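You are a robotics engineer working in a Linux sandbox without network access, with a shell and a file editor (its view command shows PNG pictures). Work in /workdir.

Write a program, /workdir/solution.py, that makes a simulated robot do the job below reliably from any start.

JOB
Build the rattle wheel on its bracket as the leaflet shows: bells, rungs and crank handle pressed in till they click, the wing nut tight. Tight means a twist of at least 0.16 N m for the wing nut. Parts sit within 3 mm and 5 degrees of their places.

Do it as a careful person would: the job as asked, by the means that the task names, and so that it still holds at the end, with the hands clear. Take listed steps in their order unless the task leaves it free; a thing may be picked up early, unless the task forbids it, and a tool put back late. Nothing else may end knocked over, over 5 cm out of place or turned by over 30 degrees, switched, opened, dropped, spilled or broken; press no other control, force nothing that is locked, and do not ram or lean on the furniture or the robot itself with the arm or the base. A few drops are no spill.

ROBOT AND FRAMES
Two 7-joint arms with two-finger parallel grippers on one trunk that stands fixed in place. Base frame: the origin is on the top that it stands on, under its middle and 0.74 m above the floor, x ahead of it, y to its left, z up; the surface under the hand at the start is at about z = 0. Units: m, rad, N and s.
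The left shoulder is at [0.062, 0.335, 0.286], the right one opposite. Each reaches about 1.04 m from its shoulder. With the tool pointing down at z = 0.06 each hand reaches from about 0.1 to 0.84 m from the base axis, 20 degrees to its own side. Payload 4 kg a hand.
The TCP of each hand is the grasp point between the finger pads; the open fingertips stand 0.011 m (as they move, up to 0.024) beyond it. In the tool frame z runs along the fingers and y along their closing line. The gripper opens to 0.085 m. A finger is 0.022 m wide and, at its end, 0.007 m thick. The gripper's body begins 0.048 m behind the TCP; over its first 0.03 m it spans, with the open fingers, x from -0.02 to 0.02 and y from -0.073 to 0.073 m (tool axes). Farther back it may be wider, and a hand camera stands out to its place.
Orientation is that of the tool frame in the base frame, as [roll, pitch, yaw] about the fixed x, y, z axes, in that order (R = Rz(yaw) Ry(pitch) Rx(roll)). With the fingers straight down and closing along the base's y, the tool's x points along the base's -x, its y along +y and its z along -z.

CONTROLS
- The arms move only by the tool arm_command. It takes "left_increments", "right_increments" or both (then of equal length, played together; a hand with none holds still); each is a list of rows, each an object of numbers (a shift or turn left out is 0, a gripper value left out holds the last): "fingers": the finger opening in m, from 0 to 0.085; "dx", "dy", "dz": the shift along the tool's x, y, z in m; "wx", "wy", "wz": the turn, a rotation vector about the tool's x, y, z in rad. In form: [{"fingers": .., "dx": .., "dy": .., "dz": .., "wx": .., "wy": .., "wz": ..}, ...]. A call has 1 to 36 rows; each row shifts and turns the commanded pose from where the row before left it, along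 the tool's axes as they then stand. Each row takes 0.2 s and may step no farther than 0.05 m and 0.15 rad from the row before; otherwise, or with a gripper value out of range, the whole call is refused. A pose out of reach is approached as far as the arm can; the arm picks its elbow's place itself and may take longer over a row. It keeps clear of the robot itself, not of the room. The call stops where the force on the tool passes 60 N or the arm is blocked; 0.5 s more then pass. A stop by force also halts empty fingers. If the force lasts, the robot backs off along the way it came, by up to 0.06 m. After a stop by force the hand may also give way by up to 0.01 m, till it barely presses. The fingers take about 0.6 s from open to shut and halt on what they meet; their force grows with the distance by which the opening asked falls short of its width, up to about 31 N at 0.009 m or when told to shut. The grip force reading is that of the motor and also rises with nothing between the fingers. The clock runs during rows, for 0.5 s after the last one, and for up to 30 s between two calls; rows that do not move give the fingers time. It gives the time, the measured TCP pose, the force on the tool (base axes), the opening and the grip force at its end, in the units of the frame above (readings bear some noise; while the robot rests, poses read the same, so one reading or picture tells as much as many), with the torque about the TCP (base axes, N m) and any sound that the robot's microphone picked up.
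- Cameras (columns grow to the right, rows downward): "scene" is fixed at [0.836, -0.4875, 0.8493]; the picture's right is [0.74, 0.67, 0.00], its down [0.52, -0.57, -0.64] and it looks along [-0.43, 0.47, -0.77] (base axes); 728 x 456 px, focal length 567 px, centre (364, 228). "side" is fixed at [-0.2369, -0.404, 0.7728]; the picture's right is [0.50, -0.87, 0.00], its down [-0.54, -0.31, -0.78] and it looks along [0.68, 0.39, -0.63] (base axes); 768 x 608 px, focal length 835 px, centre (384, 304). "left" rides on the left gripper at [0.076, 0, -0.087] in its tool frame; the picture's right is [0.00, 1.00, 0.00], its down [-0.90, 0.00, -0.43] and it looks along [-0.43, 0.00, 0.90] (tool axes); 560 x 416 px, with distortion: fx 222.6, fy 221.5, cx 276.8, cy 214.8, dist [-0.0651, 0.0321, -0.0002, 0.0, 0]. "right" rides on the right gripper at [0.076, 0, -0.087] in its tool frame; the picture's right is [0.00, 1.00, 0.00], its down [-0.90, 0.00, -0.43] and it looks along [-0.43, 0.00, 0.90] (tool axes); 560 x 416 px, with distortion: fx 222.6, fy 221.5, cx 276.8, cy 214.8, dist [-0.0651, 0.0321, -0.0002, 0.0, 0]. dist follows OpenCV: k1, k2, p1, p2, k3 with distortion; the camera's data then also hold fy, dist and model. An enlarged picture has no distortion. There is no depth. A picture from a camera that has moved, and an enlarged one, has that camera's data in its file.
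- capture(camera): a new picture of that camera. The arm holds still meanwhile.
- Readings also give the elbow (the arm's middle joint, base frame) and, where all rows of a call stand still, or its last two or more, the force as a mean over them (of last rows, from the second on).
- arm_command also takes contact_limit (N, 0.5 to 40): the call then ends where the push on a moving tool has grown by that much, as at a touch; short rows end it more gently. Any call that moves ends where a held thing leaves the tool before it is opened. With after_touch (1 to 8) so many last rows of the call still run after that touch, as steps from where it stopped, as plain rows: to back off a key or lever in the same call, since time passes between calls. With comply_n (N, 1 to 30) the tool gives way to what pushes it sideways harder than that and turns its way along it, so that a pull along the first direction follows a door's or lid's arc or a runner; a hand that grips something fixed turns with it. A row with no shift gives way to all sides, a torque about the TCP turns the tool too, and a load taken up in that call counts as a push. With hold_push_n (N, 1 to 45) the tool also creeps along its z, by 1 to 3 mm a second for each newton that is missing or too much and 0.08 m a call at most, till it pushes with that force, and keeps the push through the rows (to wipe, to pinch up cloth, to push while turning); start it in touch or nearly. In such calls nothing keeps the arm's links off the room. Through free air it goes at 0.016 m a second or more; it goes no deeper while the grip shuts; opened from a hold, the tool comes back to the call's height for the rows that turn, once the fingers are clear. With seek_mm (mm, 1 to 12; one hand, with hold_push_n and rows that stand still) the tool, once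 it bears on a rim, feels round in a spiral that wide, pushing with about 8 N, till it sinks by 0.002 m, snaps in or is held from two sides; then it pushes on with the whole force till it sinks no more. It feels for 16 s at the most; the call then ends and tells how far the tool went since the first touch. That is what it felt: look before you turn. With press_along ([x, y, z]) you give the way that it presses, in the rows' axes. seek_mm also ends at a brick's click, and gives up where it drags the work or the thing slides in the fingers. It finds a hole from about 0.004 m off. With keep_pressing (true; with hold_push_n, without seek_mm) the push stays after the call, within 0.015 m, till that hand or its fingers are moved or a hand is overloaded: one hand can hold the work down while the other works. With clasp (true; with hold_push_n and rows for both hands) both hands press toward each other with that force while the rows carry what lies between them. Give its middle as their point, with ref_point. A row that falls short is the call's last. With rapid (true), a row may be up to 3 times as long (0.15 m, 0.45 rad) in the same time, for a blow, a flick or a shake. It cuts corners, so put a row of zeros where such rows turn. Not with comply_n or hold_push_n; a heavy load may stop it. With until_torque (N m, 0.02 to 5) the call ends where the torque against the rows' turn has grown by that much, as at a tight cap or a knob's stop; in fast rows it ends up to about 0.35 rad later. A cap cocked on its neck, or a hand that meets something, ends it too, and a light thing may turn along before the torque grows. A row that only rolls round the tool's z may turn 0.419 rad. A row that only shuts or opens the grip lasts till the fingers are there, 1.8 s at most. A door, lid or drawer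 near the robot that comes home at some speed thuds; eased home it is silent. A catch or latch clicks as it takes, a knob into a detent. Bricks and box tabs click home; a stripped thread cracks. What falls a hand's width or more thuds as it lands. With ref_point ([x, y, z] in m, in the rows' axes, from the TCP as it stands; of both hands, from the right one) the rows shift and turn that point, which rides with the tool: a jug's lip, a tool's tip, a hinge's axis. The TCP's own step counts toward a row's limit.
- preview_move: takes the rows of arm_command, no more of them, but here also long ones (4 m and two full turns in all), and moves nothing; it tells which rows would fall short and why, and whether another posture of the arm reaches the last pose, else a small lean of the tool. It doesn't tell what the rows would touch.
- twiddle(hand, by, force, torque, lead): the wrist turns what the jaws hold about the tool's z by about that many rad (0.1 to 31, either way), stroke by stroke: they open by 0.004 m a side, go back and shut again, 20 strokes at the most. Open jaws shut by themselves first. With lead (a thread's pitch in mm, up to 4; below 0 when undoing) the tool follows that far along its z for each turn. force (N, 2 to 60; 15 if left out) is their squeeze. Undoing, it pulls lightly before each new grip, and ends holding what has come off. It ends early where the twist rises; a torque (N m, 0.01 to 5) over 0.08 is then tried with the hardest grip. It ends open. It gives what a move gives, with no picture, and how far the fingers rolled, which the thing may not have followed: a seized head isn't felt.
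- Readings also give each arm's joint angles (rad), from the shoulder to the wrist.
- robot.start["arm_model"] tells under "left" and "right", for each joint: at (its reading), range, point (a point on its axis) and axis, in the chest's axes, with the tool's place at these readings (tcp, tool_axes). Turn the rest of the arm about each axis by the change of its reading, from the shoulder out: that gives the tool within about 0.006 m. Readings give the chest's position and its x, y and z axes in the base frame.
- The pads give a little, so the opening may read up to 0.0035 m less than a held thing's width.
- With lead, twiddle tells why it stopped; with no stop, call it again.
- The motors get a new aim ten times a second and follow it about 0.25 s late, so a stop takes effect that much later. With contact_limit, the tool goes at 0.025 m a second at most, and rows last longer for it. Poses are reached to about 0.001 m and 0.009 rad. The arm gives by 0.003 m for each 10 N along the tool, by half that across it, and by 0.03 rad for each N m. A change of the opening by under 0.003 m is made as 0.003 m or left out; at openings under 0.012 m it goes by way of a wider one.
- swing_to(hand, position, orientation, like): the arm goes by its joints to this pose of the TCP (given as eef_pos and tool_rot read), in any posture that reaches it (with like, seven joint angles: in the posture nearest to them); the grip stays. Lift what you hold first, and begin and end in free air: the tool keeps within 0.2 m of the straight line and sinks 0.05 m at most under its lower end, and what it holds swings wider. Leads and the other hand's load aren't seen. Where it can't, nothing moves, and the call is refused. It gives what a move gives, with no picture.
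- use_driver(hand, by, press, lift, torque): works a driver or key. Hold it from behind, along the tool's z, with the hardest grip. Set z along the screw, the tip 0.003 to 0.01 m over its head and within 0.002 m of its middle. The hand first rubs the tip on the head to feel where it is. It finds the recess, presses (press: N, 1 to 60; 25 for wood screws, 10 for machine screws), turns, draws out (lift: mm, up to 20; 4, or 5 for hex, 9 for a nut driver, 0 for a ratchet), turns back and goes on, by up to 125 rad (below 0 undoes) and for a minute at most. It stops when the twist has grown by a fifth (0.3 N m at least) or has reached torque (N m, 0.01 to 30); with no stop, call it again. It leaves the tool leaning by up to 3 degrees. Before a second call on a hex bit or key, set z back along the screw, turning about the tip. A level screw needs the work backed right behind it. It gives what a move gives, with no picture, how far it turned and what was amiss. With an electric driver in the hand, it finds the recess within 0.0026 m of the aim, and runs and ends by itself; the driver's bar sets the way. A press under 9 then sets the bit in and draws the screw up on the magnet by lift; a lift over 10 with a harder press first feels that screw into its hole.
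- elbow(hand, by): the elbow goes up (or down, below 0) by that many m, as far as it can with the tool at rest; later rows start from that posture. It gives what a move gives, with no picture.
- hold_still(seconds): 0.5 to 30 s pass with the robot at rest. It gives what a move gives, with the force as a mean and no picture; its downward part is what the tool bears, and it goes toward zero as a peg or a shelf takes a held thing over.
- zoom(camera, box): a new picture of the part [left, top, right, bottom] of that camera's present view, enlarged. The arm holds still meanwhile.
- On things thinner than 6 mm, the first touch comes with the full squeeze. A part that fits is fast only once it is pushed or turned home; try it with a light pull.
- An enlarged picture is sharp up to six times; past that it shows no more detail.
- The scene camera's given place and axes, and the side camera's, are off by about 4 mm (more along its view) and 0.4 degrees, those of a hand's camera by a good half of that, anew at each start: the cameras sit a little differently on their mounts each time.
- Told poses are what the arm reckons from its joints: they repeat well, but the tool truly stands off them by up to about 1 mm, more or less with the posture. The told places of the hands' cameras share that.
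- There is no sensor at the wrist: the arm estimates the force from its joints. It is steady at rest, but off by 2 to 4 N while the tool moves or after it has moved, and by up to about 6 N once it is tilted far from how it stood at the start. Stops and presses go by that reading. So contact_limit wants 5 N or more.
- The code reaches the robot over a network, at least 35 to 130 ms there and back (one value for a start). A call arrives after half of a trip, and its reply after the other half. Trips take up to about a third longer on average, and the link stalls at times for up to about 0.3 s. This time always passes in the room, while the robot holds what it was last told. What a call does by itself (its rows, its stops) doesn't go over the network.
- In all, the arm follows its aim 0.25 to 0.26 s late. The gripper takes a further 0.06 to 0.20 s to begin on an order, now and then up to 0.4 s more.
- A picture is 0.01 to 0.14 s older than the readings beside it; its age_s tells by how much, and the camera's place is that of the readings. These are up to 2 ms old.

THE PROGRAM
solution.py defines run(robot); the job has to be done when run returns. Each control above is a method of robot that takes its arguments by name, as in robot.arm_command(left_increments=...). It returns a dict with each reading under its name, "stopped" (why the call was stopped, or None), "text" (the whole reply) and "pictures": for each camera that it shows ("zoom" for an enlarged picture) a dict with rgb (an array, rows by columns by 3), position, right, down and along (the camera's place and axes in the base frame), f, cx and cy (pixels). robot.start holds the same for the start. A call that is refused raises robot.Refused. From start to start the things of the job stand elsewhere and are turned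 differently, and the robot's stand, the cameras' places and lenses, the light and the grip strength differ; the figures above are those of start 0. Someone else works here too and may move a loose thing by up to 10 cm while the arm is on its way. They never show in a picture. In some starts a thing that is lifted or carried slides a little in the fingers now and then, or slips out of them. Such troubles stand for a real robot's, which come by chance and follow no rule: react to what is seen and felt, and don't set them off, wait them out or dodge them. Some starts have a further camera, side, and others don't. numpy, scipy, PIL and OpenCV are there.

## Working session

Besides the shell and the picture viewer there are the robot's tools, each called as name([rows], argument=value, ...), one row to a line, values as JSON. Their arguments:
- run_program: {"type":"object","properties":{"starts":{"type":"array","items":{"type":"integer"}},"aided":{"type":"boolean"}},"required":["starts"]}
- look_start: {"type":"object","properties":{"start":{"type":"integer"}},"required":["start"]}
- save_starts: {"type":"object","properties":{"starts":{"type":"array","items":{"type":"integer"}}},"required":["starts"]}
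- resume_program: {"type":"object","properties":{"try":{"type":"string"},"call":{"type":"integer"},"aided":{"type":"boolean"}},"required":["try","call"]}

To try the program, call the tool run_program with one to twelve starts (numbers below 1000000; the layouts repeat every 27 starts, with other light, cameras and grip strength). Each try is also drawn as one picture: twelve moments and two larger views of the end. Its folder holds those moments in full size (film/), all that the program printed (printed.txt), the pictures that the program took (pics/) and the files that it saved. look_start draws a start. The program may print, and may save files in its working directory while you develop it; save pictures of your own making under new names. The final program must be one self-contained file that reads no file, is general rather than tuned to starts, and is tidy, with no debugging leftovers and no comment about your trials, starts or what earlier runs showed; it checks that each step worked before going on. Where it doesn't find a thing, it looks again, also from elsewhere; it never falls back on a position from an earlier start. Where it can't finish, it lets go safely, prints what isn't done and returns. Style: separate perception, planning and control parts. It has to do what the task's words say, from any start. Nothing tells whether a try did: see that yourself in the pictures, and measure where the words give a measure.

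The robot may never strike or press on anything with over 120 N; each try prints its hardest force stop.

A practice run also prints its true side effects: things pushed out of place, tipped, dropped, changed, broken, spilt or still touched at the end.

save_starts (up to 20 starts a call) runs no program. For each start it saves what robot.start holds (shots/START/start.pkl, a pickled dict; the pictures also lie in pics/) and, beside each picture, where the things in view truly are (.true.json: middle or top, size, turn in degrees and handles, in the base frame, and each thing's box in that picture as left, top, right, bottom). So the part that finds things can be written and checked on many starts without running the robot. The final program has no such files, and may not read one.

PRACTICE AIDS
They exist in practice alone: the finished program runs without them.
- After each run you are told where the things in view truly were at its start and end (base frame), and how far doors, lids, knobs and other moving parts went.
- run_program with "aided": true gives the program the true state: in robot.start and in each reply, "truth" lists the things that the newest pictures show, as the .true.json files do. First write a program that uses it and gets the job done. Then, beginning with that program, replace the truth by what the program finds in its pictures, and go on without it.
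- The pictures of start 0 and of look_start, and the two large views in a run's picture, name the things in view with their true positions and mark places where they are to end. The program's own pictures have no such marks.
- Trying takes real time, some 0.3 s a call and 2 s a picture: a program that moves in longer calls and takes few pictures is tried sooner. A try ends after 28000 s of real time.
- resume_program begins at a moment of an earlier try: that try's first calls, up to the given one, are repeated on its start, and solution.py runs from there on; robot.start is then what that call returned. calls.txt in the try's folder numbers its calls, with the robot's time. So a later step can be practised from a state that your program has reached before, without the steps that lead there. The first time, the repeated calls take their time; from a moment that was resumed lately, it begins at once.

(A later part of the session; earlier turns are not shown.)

run_program(starts=[27,35,37,38], aided=true)

```text
start 27: the program ran to its end; ended at 1302 s after 604 calls; force stops 0; side effects: none; picture: runs/031_start27/film.png
truly, at the start (base frame, m): axle spacer middle [0.511, -0.167, 0.027], turned -86.0 degrees; hub disc middle [0.288, -0.125, 0.029], turned 114.0 degrees; cover disc middle [0.199, 0.105, 0.013], turned -44.0 degrees; nylon washer middle [0.561, -0.164, 0.029], turned -86.0 degrees; spool rung middle [0.504, -0.068, 0.037], turned -86.0 degrees; spool rung middle [0.501, -0.018, 0.037], turned -86.0 degrees; spool rung middle [0.554, -0.064, 0.037], turned -86.0 degrees; spool rung middle [0.551, -0.014, 0.037], turned -86.0 degrees; spool rung middle [0.604, -0.061, 0.037], turned -86.0 degrees; spool rung middle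 [0.601, -0.011, 0.037], turned -86.0 degrees; brass bell middle [0.508, -0.117, 0.034], turned -86.0 degrees; brass bell middle [0.558, -0.114, 0.034], turned -86.0 degrees; crank handle middle [0.608, -0.111, 0.035], turned -86.0 degrees; wing nut middle [0.611, -0.161, 0.03], turned 84.0 degrees; rattle wheel leaflet middle [0.433, 0.333, 0.133], turned 0.0 degrees; parts holder middle [0.556, -0.089, 0.016], turned 4.0 degrees
truly, at the end (base frame, m): 
 pressed in: the rung slipped out of the fingers
INJECT cover disc 0.66
cover disc on the rungs: the cover disc slipped out of the fingers
Stopped: the cover disc is lost. Not done: cover disc on the rungs, wheel turned as shown, washer on the axle, wing nut tight, crank handle pressed in, wheel le

['== done rung 6 pressed in call 360 left 6 t 619.2 real 692']

start 35: the program ran to its end; ended at 316 s after 99 calls; force stops 0; side effects: none; picture: runs/031_start35/film.png
truly, at the start (base frame, m): axle spacer middle [0.474, -0.119, 0.027], turned -108.0 degrees; hub disc middle [0.189, -0.134, 0.029], turned -103.0 degrees; cover disc middle [0.184, 0.06, 0.013], turned 102.0 degrees; nylon washer middle [0.522, -0.134, 0.029], turned -108.0 degrees; spool rung middle [0.505, -0.024, 0.037], turned -108.0 degrees; spool rung middle [0.52, 0.024, 0.037], turned -108.0 degrees; spool rung middle [0.553, -0.039, 0.037], turned -108.0 degrees; spool rung middle [0.568, 0.009, 0.037], turned -108.0 degrees; spool rung middle [0.6, -0.054, 0.037], turned -108.0 degrees; spool rung middle [0.616, -0.007, 0.037], turned -108.0 degrees; brass bell middle [0.49, -0.071, 0.034], turned -108.0 degrees; brass bell middle [0.537, -0.086, 0.034], turned -108.0 degrees; crank handle middle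 [0.585, -0.102, 0.035], turned -108.0 degrees; wing nut middle [0.57, -0.149, 0.03], turned 62.0 degrees; rattle wheel leaflet middle [0.528, 0.255, 0.133], turned 18.0 degrees; parts holder middle [0.545, -0.063, 0.016], turned -18.0 degrees
truly, at the end (base frame, m): axle spacer middle [0.474, -0.119, 0.027], turned -108.0 degrees; hub disc middle [0.189, -0.134, 0.029], turned -103.0 degrees; cover disc middle [0.184, 0.06, 0.013], turned 102.0 degrees; nylon washer middle [0.522, -0.134, 0.029], turned -108.0 degrees; spool rung middle [0.505, -0.024, 0.037], turned -108.0 degrees; spool rung middle [0.52, 0.024, 0.037], turned -108.0 degrees; spool rung middle [0.553, -0.039, 0.037], turned -108.0 degrees; spool rung middle [0.568, 0.009, 0.037], turned -108.0 degrees; spool rung middle [0.6, -0.054, 0.037], turned -108.0 degrees; spool rung middle [0.616, -0.007, 0.037], turned -108.0 degrees; brass bell middle [0.49, -0.071, 0.034], turned -108.0 degrees; brass bell middle [0.537, -0.086, 0.034], turned -108.0 degrees; crank handle middle [0.585, -0.102, 0.035], turned -108.0 degrees; wing nut middle [0.57, -0.149, 0.03], turned 62.0 degrees; rattle wheel leaflet middle [0.528, 0.255, 0.133], turned 18.0 degrees
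 it was sent
finding the things: the left arm did not get where it was sent
finding the things: the left arm did not get where it was sent
Stopped: finding the things: it failed 5 times. Not done: finding the things, spacer on the axle, hub disc on the axle, bell 1 pressed in, bell 2 pressed in, ru

[]

start 37: the program ran to its end; ended at 732 s after 332 calls; force stops 0; side effects: none; picture: runs/031_start37/film.png
truly, at the start (base frame, m): axle spacer middle [0.571, -0.372, 0.027], turned 34.0 degrees; hub disc middle [0.768, -0.34, 0.029], turned -156.0 degrees; cover disc middle [0.686, -0.548, 0.013], turned -60.0 degrees; nylon washer middle [0.542, -0.33, 0.029], turned 34.0 degrees; spool rung middle [0.488, -0.428, 0.037], turned 34.0 degrees; spool rung middle [0.447, -0.456, 0.037], turned 34.0 degrees; spool rung middle [0.46, -0.387, 0.037], turned 34.0 degrees; spool rung middle [0.418, -0.415, 0.037], turned 34.0 degrees; spool rung middle [0.432, -0.345, 0.037], turned 34.0 degrees; spool rung middle [0.39, -0.373, 0.037], turned 34.0 degrees; brass bell middle [0.529, -0.4, 0.034], turned 34.0 degrees; brass bell middle [0.501, -0.359, 0.034], turned 34.0 degrees; crank handle middle [0.473, -0.317, 0.035], turned 34.0 degrees; wing nut middle [0.514, -0.289, 0.03], turned -156.0 degrees; rattle wheel leaflet middle [0.391, -0.693, 0.133], turned 139.0 degrees; checked napkin middle [0.367, -0.113, 0.001], its own corners [[0.579, -0.112, 0.002], [0.368, 0.099, 0.0], [0.155, -0.113, 0.0], [0.368, -0.325, 0.0]], 100% lying open
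truly, at the end (base frame, m): axle spacer middle [0.59, -0.47, 0.023], turned 31.0 degrees; hub disc middle [0.591, -0.471, 0.059], turned -173.0 degrees; cover disc middle [0.686, -0.548, 0.013], turned -60.0 degrees; nylon washer middle [0.542, -0.33, 0.029], turned 34.0 degrees; spool rung middle [0.617, -0.506, 0.066], turned -31.0 degrees; spool rung middle [0.564, -0.435, 0.066], turned 38.0 degrees; spool rung middle [0.712, -0.397, 0.006], turned 114.0 degrees; spool rung middle [0.418, -0.415, 0.037], turned 34.0 degrees; spool rung middle [0.432, -0.345, 0.037], turned 34.0 degrees; spool rung middle [0.39, -0.373, 0.037], turned 34.0 degrees; brass bell middle [0.57, -0.486, 0.056], turned 28.0 degrees; brass bell middle [0.611, -0.455, 0.056], turned 41.0 degrees; crank handle middle [0.473, -0.317, 0.035], turned 34.0 degrees; wing nut middle [0.514, -0.289, 0.03], turned -156.0 degrees
T rung 0.22
rung 1 pressed in: the rung slipped out of the fingers
INJECT rung 0.57
rung 3 pressed in: the rung slipped out of the fingers
Stopped: no way to take hold of the rung. Not done: rung 3 pressed in, rung 4 pressed in, rung 5 pressed in, rung 6 pressed in, cover disc on the rungs, wheel t

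['== done rung 2 pressed in call 304 left 10 t 649.0 real 738']

start 38: the program ran to its end; ended at 649 s after 230 calls; force stops 0; side effects: none; picture: runs/031_start38/film.png
truly, at the start (base frame, m): axle spacer middle [0.518, -0.058, 0.027], turned -94.0 degrees; hub disc middle [0.206, -0.106, 0.029], turned 103.0 degrees; cover disc middle [0.158, 0.12, 0.013], turned -154.0 degrees; nylon washer middle [0.568, -0.062, 0.029], turned -94.0 degrees; spool rung middle [0.525, 0.042, 0.037], turned -94.0 degrees; spool rung middle [0.529, 0.092, 0.037], turned -94.0 degrees; spool rung middle [0.575, 0.038, 0.037], turned -94.0 degrees; spool rung middle [0.579, 0.088, 0.037], turned -94.0 degrees; spool rung middle [0.625, 0.034, 0.037], turned -94.0 degrees; spool rung middle [0.629, 0.084, 0.037], turned -94.0 degrees; brass bell middle [0.522, -0.008, 0.034], turned -94.0 degrees; brass bell middle [0.572, -0.012, 0.034], turned -94.0 degrees; crank handle middle [0.622, -0.015, 0.035], turned -94.0 degrees; wing nut middle [0.618, -0.065, 0.03], turned 76.0 degrees; rattle wheel leaflet middle [0.517, 0.289, 0.133], turned 17.0 degrees; parts holder middle [0.573, 0.013, 0.016], turned -4.0 degrees
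truly, at the end (base frame, m): axle spacer middle [0.4, 0.015, 0.023], turned -118.0 degrees; hub disc middle [0.4, 0.015, 0.059], turned 104.0 degrees; cover disc middle [0.158, 0.12, 0.013], turned -154.0 degrees; nylon washer middle [0.568, -0.062, 0.029], turned -94.0 degrees; spool rung middle [0.525, 0.042, 0.037], turned -94.0 degrees; spool rung middle [0.529, 0.092, 0.037], turned -94.0 degrees; spool rung middle [0.575, 0.038, 0.037], turned -94.0 degrees; spool rung middle [0.579, 0.088, 0.037], turned -94.0 degrees; spool rung middle [0.625, 0.035, 0.037], turned -94.0 degrees; spool rung middle [0.629, 0.084, 0.037], turned -94.0 degrees; brass bell middle [0.512, -0.032, 0.029], turned -179.0 degrees; brass bell middle [0.572, -0.012, 0.034], turned -94.0 degrees; crank handle middle [0.622, -0.015, 0.035], turned -94.0 degrees; wing nut middle [0.618, -0.065, 0.03], turned 76.0 degrees; rattle wheel leaflet middle [0.517, 0.289, 0.133], turned 17.0 degrees
cer 0.76
spacer on the axle: the spacer slipped out of the fingers
INJECT bell 0.59
bell 1 pressed in: the bell slipped out of the fingers
Stopped: no way to take hold of the bell. Not done: bell 1 pressed in, bell 2 pressed in, rung 1 pressed in, rung 2 pressed in, rung 3 pressed in, rung 4 presse

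['== done hub disc on the axle call 103 left 14 t 197.2 real 225']
```

```bash
cd /workdir; grep -B3 -m2 'did not get' runs/031_start35/out.txt | cut -c1-290; grep -v '^    \|^  #' runs/031_start{27,37,38}/out.txt | cut -d: -f2- | cut -c1-90 | grep -B1 -A2 INJECT
```

```text
  #21 81s l (329.5 444.4 431.9 h-100 t0.1) n15  F[1.6, 0.6, -0.5] Tz-0.06 g85.2 q3 1.05 q5 0.52 q7 1.38  
  #22 83s l swing_to (381.2 444.3 429.8 h-100 t0.2) n0  F[-1.4, -0.2, -0.7] Tz0.07 g85.2 q3 1.27 q5 0.55 q7 1.43  
  #23 87s l (523.2 49.9 218.6 h-154 t-0.2) n18  F[-0.6, 1.1, -0.4] Tz-0.06 g85.2 q3 1.59 q5 1.09 q7 1.44  ['left hand out of reach, approached as far as the arm can: row 14 (row 14: joint 1 at its end (1 is at the shoulder); short by 0.024 m and 0.052 rad)']
finding the things: the left arm did not get where it was sent
--
  #44 154s l (331.0 445.7 429.6 h-100 t0.1) n15  F[0.8, -0.7, -0.1] Tz-0.01 g85.2 q3 1.04 q5 0.53 q7 1.37  
  #45 156s l swing_to (380.3 445.3 430.0 h-100 t0.3) n0  F[-1.1, 0.9, -0.5] Tz0.02 g85.2 q3 1.26 q5 0.56 q7 1.42  
  #46 160s l (525.2 50.8 219.9 h-154 t-0.5) n18  F[0.4, 0.1, 0.2] Tz-0.02 g85.2 q3 1.57 q5 1.11 q7 1.43  ['left hand out of reach, approached as far as the arm can: row 14 (row 14: joint 1 at its end (1 is at the shoulder); short by 0.026 m and 0.052 rad)']
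finding the things: the left arm did not get where it was sent
== done finding the things call 33 left 16 t 96.2 real 130
INJECT spacer 0.18
spacer on the axle: the spacer slipped out of the fingers
== done spacer on the axle call 87 left 15 t 195.0 real 237
--
== done rung 4 pressed in call 247 left 8 t 398.8 real 460
INJECT rung 0.35
rung 5 pressed in: the rung slipped out of the fingers
== done rung 5 pressed in call 341 left 7 t 594.6 real 668
== done rung 6 pressed in call 360 left 6 t 619.2 real 692
INJECT cover disc 0.66
cover disc on the rungs: the cover disc slipped out of the fingers
Stopped: the cover disc is lost. Not done: cover disc on the rungs, wheel turned as shown,
--
== done hub disc on the axle call 77 left 14 t 182.1 real 215
INJECT bell 0.25
bell 1 pressed in: the bell slipped out of the fingers
== done bell 1 pressed in call 160 left 13 t 382.0 real 455
== done bell 2 pressed in call 189 left 12 t 419.3 real 494
INJECT rung 0.22
rung 1 pressed in: the rung slipped out of the fingers
== done rung 1 pressed in call 276 left 11 t 612.9 real 702
== done rung 2 pressed in call 304 left 10 t 649.0 real 738
INJECT rung 0.57
rung 3 pressed in: the rung slipped out of the fingers
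Stopped: no way to take hold of the rung. Not done: rung 3 pressed in, rung 4 pressed in, 
--
== done finding the things call 21 left 16 t 58.8 real 70
INJECT spacer 0.76
spacer on the axle: the spacer slipped out of the fingers
== done spacer on the axle call 66 left 15 t 129.2 real 148
== done hub disc on the axle call 103 left 14 t 197.2 real 225
INJECT bell 0.59
bell 1 pressed in: the bell slipped out of the fingers
Stopped: no way to take hold of the bell. Not done: bell 1 pressed in, bell 2 pressed in, 
```

```bash
cd /workdir; for r in 27 37 38; do echo == $r; grep -A1 'INJECT\|find_part\|leads\|plan_rescue\|find cover' runs/031_start$r/out.txt | grep -v '^  #\|^--\|locate\|plan_tr' | cut -c1-135 | head -48; done
```

```text
== 27
    find cover disc [('0.95', '(198.0 111.2 0.0 y45.8 l0.0)')] ['0.95', '0.43', '-0.09']  2.4s
    find leaflet [('0.84', '(433.5 338.9 0.0 y0.2 l0.0)')] ['0.70', '0.28', '0.17']  16.9s
    find cover disc [('0.52', '(199.9 109.0 0.0 y45.6 l0.0)')] ['0.49', '0.01', '-0.11']  0.7s
INJECT spacer 0.18
    find cover disc [('0.54', '(200.1 109.0 0.0 y45.8 l0.0)')] ['0.54', '0.05', '-0.01']  0.7s
    fit spacer pic[19] (400.0 14.9 15.4 y0.0 l0.0) sup 0.19 n61 d[ 0.   0.5 -0.1  0.   0.   0. ]
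    leads [[309.0, -140.0, 20.0], [375.0, 24.0, 20.0]] 
    find_part spacer pic[20, 21, 22] at [ 309. -140.   20.] -> (0.0 0.0 0.0 y0.0 l0.0) sup 0.00 n0 ev -0.0 8.7s
      truth axle spacer [ 511. -166.   27.] yaw -79.0 tilt 0
    find_part spacer pic[23, 24, 25] at [375.  24.  20.] -> (0.0 0.0 0.0 y0.0 l0.0) sup 0.00 n0 ev -0.0 9.6s
      truth axle spacer [ 511. -166.   27.] yaw -79.0 tilt 0
    find_part spacer pic[26, 27, 28] at [ 500. -150.   26.] -> (511.0 -166.6 20.1 y-7.4 l0.6) sup 0.91 n307 ev 8.1 7.9s
      truth axle spacer [ 511. -166.   27.] yaw -79.0 tilt 0
    find cover disc [('0.53', '(200.2 109.0 0.0 y45.9 l0.0)')] ['0.50', '0.00', '-0.02']  0.7s
    find cover disc [('0.52', '(200.8 108.6 0.0 y43.2 l0.0)')] ['0.52', '0.01', '-0.12']  0.8s
    find cover disc [('0.52', '(200.3 109.0 0.0 y45.0 l0.0)')] ['0.50', '-0.02', '-0.03']  0.8s
    fit hub disc pic[45] (400.2 15.2 29.8 y149.4 l0.0) sup 0.95 n578 d[ 0.2 -0.7  0.3  0.   0.  -0.1]
    find cover disc [('0.55', '(200.2 108.6 0.0 y45.8 l0.0)')] ['0.53', '0.01', '-0.14']  1.1s
    fit hub disc pic[54] (400.2 13.9 29.6 y131.6 l0.0) sup 0.94 n606 d[-0.6  0.2  0.1  0.   0.   0. ]
    find cover disc [('0.51', '(200.6 108.8 0.0 y44.5 l0.0)')] ['0.51', '0.01', '-0.02']  0.9s
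    fit hub disc pic[62] (399.8 15.4 29.2 y129.2 l0.0) sup 0.93 n652 d[ 0.9 -0.3 -0.3  0.   0.   1.9]
    find cover disc [('0.52', '(200.1 108.7 0.0 y45.3 l0.0)')] ['0.52', '-0.00', '-0.03']  1.1s
    fit hub disc pic[69] (400.1 15.0 29.7 y128.8 l0.0) sup 0.91 n729 d[ 0.4 -0.4  0.2  0.   0.  -0.5]
    find cover disc [('0.51', '(200.4 109.0 0.0 y45.7 l0.0)')] ['0.50', '-0.06', '-0.13']  1.1s
    fit hub disc pic[76] (399.7 14.3 29.9 y128.8 l0.0) sup 0.91 n811 d[0.1 0.4 0.4 0.  0.  0.1]
    find cover disc [('0.48', '(200.1 109.0 0.0 y45.8 l0.0)')] ['0.46', '-0.03', '-0.11']  0.8s
    fit hub disc pic[83] (399.8 15.3 30.1 y130.0 l0.0) sup 0.91 n884 d[ 0.7 -0.3  0.6  0.   0.   1.2]
    find cover disc [('0.54', '(200.4 108.9 0.0 y45.8 l0.0)')] ['0.53', '0.01', '-0.03']  0.6s
    fit hub disc pic[90] (400.3 14.0 29.6 y128.4 l0.0) sup 0.89 n968 d[-0.5  0.1  0.2  0.   0.  -1.5]
INJECT rung 0.35
    find cover disc [('0.52', '(200.6 108.8 0.0 y45.3 l0.0)')] ['0.51', '-0.10', '-0.10']  0.7s
    fit hub disc pic[95] (400.4 13.9 29.5 y128.4 l0.0) sup 0.89 n970 d[-0.7  0.   0.1  0.   0.  -0. ]
    leads [[564.0, -8.0, 26.0]] 
    find_part rung pic[97, 98, 99] at [564.  -8.  26.] -> (518.7 6.6 26.4 y69.5 l89.9) sup 0.91 n322 ev 8.3 10.0s
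      truth spool rung [549.  -4.  26.] yaw -110.0 tilt 90
    plan_rescue cost 6.87 right pick (561.5 -9.1 48.3 h-20 t-24.9) place (506.0 -62.9 64.5 h120 t65.0) w12 10.1s
    find cover disc [('0.52', '(199.8 109.1 0.0 y45.2 l0.0)')] ['0.51', '-0.03', '-0.09']  0.6s
    fit hub disc pic[105] (399.9 14.3 30.1 y128.5 l0.0) sup 0.89 n972 d[-0.1  0.2  0.6  0.   0.   0.1]
    find_part rung pic[107, 108, 109] at [549.  -4.  26.] -> (523.2 -39.3 26.4 y63.5 l89.6) sup 0.94 n314 ev 8.7 8.2s
      truth spool rung [553. -51.  26.] yaw 68.0 tilt 90
    find_part rung pic[110, 111, 112] at [553. -51.  27.] -> (523.2 -39.0 26.9 y-113.2 l90.0) sup 0.95 n330 ev 9.2 10.3s
      truth spool rung [553. -51.  26.] yaw 68.0 tilt 90
    plan_rescue cost 7.32 right pick (555.3 -52.3 48.2 h-23 t-25.0) place (599.5 -16.9 53.5 h-60 t65.0) w12 13.6s
    find cover disc [('0.52', '(200.4 108.8 0.0 y45.3 l0.0)')] ['0.51', '0.02', '-0.12']  0.7s
    fit hub disc pic[117] (400.2 14.3 29.8 y128.5 l0.0) sup 0.90 n961 d[-0.3 -0.   0.3  0.   0.   0.1]
    find_part rung pic[119, 120, 121] at [611. -36.  51.] -> (610.2 -34.0 20.2 y30.8 l1.0) sup 0.87 n349 ev 7.9 11.8s
      truth spool rung [610. -34.  52.] yaw -20.0 tilt 180
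    find cover disc [('0.53', '(200.3 108.9 0.0 y45.7 l0.0)')] ['0.53', '-0.02', '-0.11']  0.7s
== 37
    find cover disc [('0.93', '(685.8 -549.4 0.0 y30.4 l0.0)')] ['0.93', '0.32', '-0.03']  3.2s
    find leaflet [('0.61', '(912.6 -48.3 0.0 y-44.8 l0.0)')] ['0.58', '0.30', '0.20']  18.1s
    find_part hub disc pic[22, 23, 24] at [ 775. -284.   29.] -> (772.2 -278.5 -0.2 y-6.4 l0.1) sup 0.94 n914 ev 14.9 12.7s
      truth hub disc [ 772. -278.   29.] yaw -156.0 tilt 0
INJECT bell 0.25
    leads [[543.0, -332.0, 38.0], [419.0, -235.0, 8.0], [465.0, -188.0, 8.0], [373.0, -281.0, 8.0], [511.0, -141.0, 8.0]] 
    find_part bell pic[37, 38, 39] at [ 543. -332.   38.] -> (0.0 0.0 0.0 y0.0 l0.0) sup 0.00 n0 ev -0.0 19.3s
      truth brass bell [ 501. -358.   34.] yaw 34.0 tilt 0
    find_part bell pic[40, 41, 42] at [ 419. -235.    8.] -> (0.0 0.0 0.0 y0.0 l0.0) sup 0.00 n0 ev -0.0 13.0s
      truth brass bell [ 501. -358.   34.] yaw 34.0 tilt 0
    find_part bell pic[43, 44, 45] at [ 465. -188.    8.] -> (0.0 0.0 0.0 y0.0 l0.0) sup 0.00 n0 ev -0.0 13.6s
      truth brass bell [ 501. -358.   34.] yaw 34.0 tilt 0
    find_part bell pic[46, 47, 48] at [ 373. -281.    8.] -> (0.0 0.0 0.0 y0.0 l0.0) sup 0.00 n0 ev -0.0 12.6s
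      truth brass bell [ 501. -358.   34.] yaw 34.0 tilt 0
    find_part bell pic[49, 50, 51] at [ 511. -141.    8.] -> (0.0 0.0 0.0 y0.0 l0.0) sup 0.00 n0 ev -0.0 15.7s
      truth brass bell [ 501. -358.   34.] yaw 34.0 tilt 0
    find_part bell pic[52, 53, 54] at [ 534. -410.   26.] -> (529.8 -400.5 20.6 y-3.6 l0.4) sup 0.78 n223 ev 5.0 18.9s
      truth brass bell [ 530. -400.   34.] yaw 36.0 tilt 0
INJECT rung 0.22
    leads [[387.0, -562.0, 8.0], [573.0, -483.0, 74.0], [276.0, -629.0, 8.0], [331.0, -520.0, 8.0], [201.0, -626.0, 8.0]] 
    find_part rung pic[77, 78, 79] at [ 387. -562.    8.] -> (314.5 -563.4 5.8 y-129.3 l90.1) sup 0.50 n336 ev 1.0 9.0s
      truth spool rung [ 447. -456.   37.] yaw 34.0 tilt 0
    find_part rung pic[80, 81, 82] at [ 340. -583.    6.] -> (0.0 0.0 0.0 y0.0 l0.0) sup 0.00 n0 ev -0.0 9.2s
      truth spool rung [ 447. -456.   37.] yaw 34.0 tilt 0
    find_part rung pic[83, 84, 85] at [ 573. -483.   74.] -> (0.0 0.0 0.0 y0.0 l0.0) sup 0.00 n0 ev -0.0 13.3s
      truth spool rung [ 488. -429.   37.] yaw 36.0 tilt 0
    find_part rung pic[86, 87, 88] at [ 276. -629.    8.] -> (0.0 0.0 0.0 y0.0 l0.0) sup 0.00 n0 ev -0.0 9.3s
      truth spool rung [ 447. -456.   37.] yaw 34.0 tilt 0
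    find_part rung pic[89, 90, 91] at [ 331. -520.    8.] -> (0.0 0.0 0.0 y0.0 l0.0) sup 0.00 n0 ev -0.0 11.0s
      truth spool rung [ 447. -456.   37.] yaw 34.0 tilt 0
    find_part rung pic[92, 93, 94] at [ 201. -626.    8.] -> (0.0 0.0 0.0 y0.0 l0.0) sup 0.00 n0 ev -0.0 8.4s
      truth spool rung [ 447. -456.   37.] yaw 34.0 tilt 0
    find_part rung pic[95, 96, 97] at [ 502. -437.   26.] -> (488.1 -428.5 4.8 y1.0 l0.4) sup 0.81 n253 ev 5.7 9.1s
      truth spool rung [ 488. -429.   37.] yaw 36.0 tilt 0
INJECT rung 0.57
    leads [[709.0, -401.0, 8.0], [468.0, -396.0, 26.0], [435.0, -59.0, 8.0], [759.0, -451.0, 8.0]] 
    find_part rung pic[119, 120, 121] at [ 709. -401.    8.] -> (741.4 -384.8 6.5 y-62.4 l90.1) sup 0.79 n312 ev 6.0 9.0s
      truth spool rung [ 712. -397.    6.] yaw 114.0 tilt 90
    plan_rescue -> None 31.8s
Stopped: no way to take hold of the rung. Not done: rung 3 pressed in, rung 4 pressed in, rung 5 pressed in, rung 6 pressed in, cover d
== 38
    find cover disc [('0.92', '(153.7 122.3 0.0 y-3.8 l0.0)')] ['0.91', '-0.07', '-0.09']  1.0s
    find leaflet [('0.86', '(509.2 292.5 0.0 y17.7 l0.0)')] ['0.82', '0.16', '0.11']  7.1s
    find cover disc [('0.92', '(155.6 121.8 0.0 y-3.8 l0.0)')] ['0.90', '0.86', '0.41']  2.5s
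INJECT spacer 0.76
    find cover disc [('0.93', '(155.9 121.9 0.0 y-3.7 l0.0)')] ['0.88', '0.85', '0.32']  1.2s
    fit spacer pic[19] (400.1 15.7 15.6 y0.0 l0.0) sup 0.09 n60 d[-0.2  0.4  0.3  0.   0.   0. ]
    leads [[473.0, 31.0, 8.0], [297.0, 169.0, 8.0], [301.0, -342.0, 8.0], [298.0, -237.0, 8.0], [620.0, 220.0, 8.0]] 
    find_part spacer pic[20, 21, 22] at [473.  31.   8.] -> (470.4 27.9 -0.6 y97.1 l2.7) sup 0.89 n291 ev 7.6 7.2s
      truth axle spacer [470.  28.   7.] yaw -125.0 tilt 0
    find cover disc [('0.94', '(155.7 121.7 0.0 y-4.1 l0.0)')] ['0.90', '0.87', '0.21']  1.1s
    find cover disc [('0.94', '(155.7 121.8 0.0 y-4.1 l0.0)')] ['0.93', '0.88', '0.22']  2.2s
    find cover disc [('0.91', '(155.8 121.9 0.0 y-4.0 l0.0)')] ['0.88', '0.86', '0.20']  1.3s
    find hub disc [('1.34', '(240.2 -147.6 0.0 y16.8 l0.0)')] ['1.33', '1.32', '0.75']  1.5s
    find_part hub disc pic[40, 41, 42] at [ 240. -148.   29.] -> (242.7 -147.9 -1.0 y-103.5 l0.2) sup 0.88 n987 ev 13.7 11.3s
      truth hub disc [ 242. -149.   29.] yaw 107.0 tilt 0
INJECT bell 0.59
    find cover disc [('0.90', '(155.7 121.9 0.0 y-4.1 l0.0)')] ['0.90', '0.84', '0.65']  2.3s
    fit hub disc pic[56] (401.1 15.8 29.1 y-45.6 l0.0) sup 0.94 n576 d[ 0.2  0.9 -0.1  0.   0.  -0.1]
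    leads [[495.0, -11.0, 8.0], [209.0, -117.0, 8.0], [566.0, -118.0, 8.0], [624.0, 169.0, 8.0], [299.0, 169.0, 8.0]] 
    find_part bell pic[58, 59, 60] at [495. -11.   8.] -> (476.9 -31.5 5.5 y101.7 l77.9) sup 0.76 n258 ev 5.0 14.5s
      truth brass bell [467. -22.   9.] yaw 28.0 tilt 76
    find cover disc [('0.95', '(156.0 121.9 0.0 y-4.0 l0.0)')] ['0.93', '0.81', '0.35']  1.4s
    fit hub disc pic[64] (401.3 15.7 29.0 y-45.7 l0.0) sup 0.93 n577 d[ 0.4  1.  -0.3  0.   0.  -0. ]
    plan_rescue cost 13.64 right pick (469.5 -23.4 29.2 h-48 t-2.1) place (511.8 -29.0 48.4 h105 t-3.0) w20 13.1s
    find cover disc [('0.92', '(155.5 121.8 0.0 y-3.8 l0.0)')] ['0.91', '0.81', '0.33']  1.8s
    fit hub disc pic[70] (400.5 15.7 29.1 y-45.6 l0.0) sup 0.93 n579 d[-0.1  0.4 -0.2  0.   0.   0. ]
    find_part bell pic[72, 73, 74] at [513. -32.  29.] -> (508.7 -19.0 25.4 y-105.3 l74.1) sup 0.67 n261 ev 3.6 18.8s
      truth brass bell [512. -32.  29.] yaw -179.0 tilt 76
    leads [[518.0, -117.0, 8.0], [209.0, 117.0, 17.0], [691.0, 4.0, 8.0], [641.0, -342.0, 8.0], [308.0, -117.0, 8.0]] 
    find_part bell pic[75, 76, 77] at [ 518. -117.    8.] -> (0.0 0.0 0.0 y0.0 l0.0) sup 0.00 n0 ev -0.0 14.7s
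      truth brass bell [512. -32.  29.] yaw -179.0 tilt 76
    find_part bell pic[78, 79, 80] at [209. 117.  17.] -> (0.0 0.0 0.0 y0.0 l0.0) sup 0.00 n0 ev -0.0 17.7s
      truth brass bell [512. -32.  29.] yaw -179.0 tilt 76
    find_part bell pic[81, 82, 83] at [691.   4.   8.] -> (0.0 0.0 0.0 y0.0 l0.0) sup 0.00 n0 ev -0.0 12.4s
      truth brass bell [572. -12.  34.] yaw -94.0 tilt 0
    find_part bell pic[84, 85, 86] at [ 641. -342.    8.] -> (0.0 0.0 0.0 y0.0 l0.0) sup 0.00 n0 ev -0.0 12.2s
      truth brass bell [512. -32.  29.] yaw -179.0 tilt 76
    find_part bell pic[87, 88, 89] at [ 308. -117.    8.] -> (0.0 0.0 0.0 y0.0 l0.0) sup 0.00 n0 ev -0.0 14.0s
      truth brass bell [512. -32.  29.] yaw -179.0 tilt 76
    leads [[396.0, 192.0, 8.0], [425.0, 164.0, 8.0]] 
    find_part bell pic[92, 93, 94] at [396. 192.   8.] -> (0.0 0.0 0.0 y0.0 l0.0) sup 0.00 n0 ev -0.0 15.0s
      truth brass bell [512. -32.  29.] yaw -179.0 tilt 76
    find_part bell pic[95, 96, 97] at [425. 164.   8.] -> (376.4 180.8 21.5 y-120.9 l78.6) sup 0.61 n64 ev 1.3 14.2s
      truth brass bell [512. -32.  29.] yaw -179.0 tilt 76
    find_part bell pic[98, 99, 100] at [369. 169.  24.] -> (366.1 166.5 5.9 y0.3 l5.0) sup 0.70 n57 ev 1.9 14.6s
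      truth brass bell [512. -32.  29.] yaw -179.0 tilt 76
    find_part bell pic[101, 102, 103] at [423. -32.  47.] -> (443.0 3.3 41.6 y174.6 l180.0) sup 0.89 n80 ev 3.9 14.9s
      truth brass bell [512. -32.  29.] yaw -179.0 tilt 76
```

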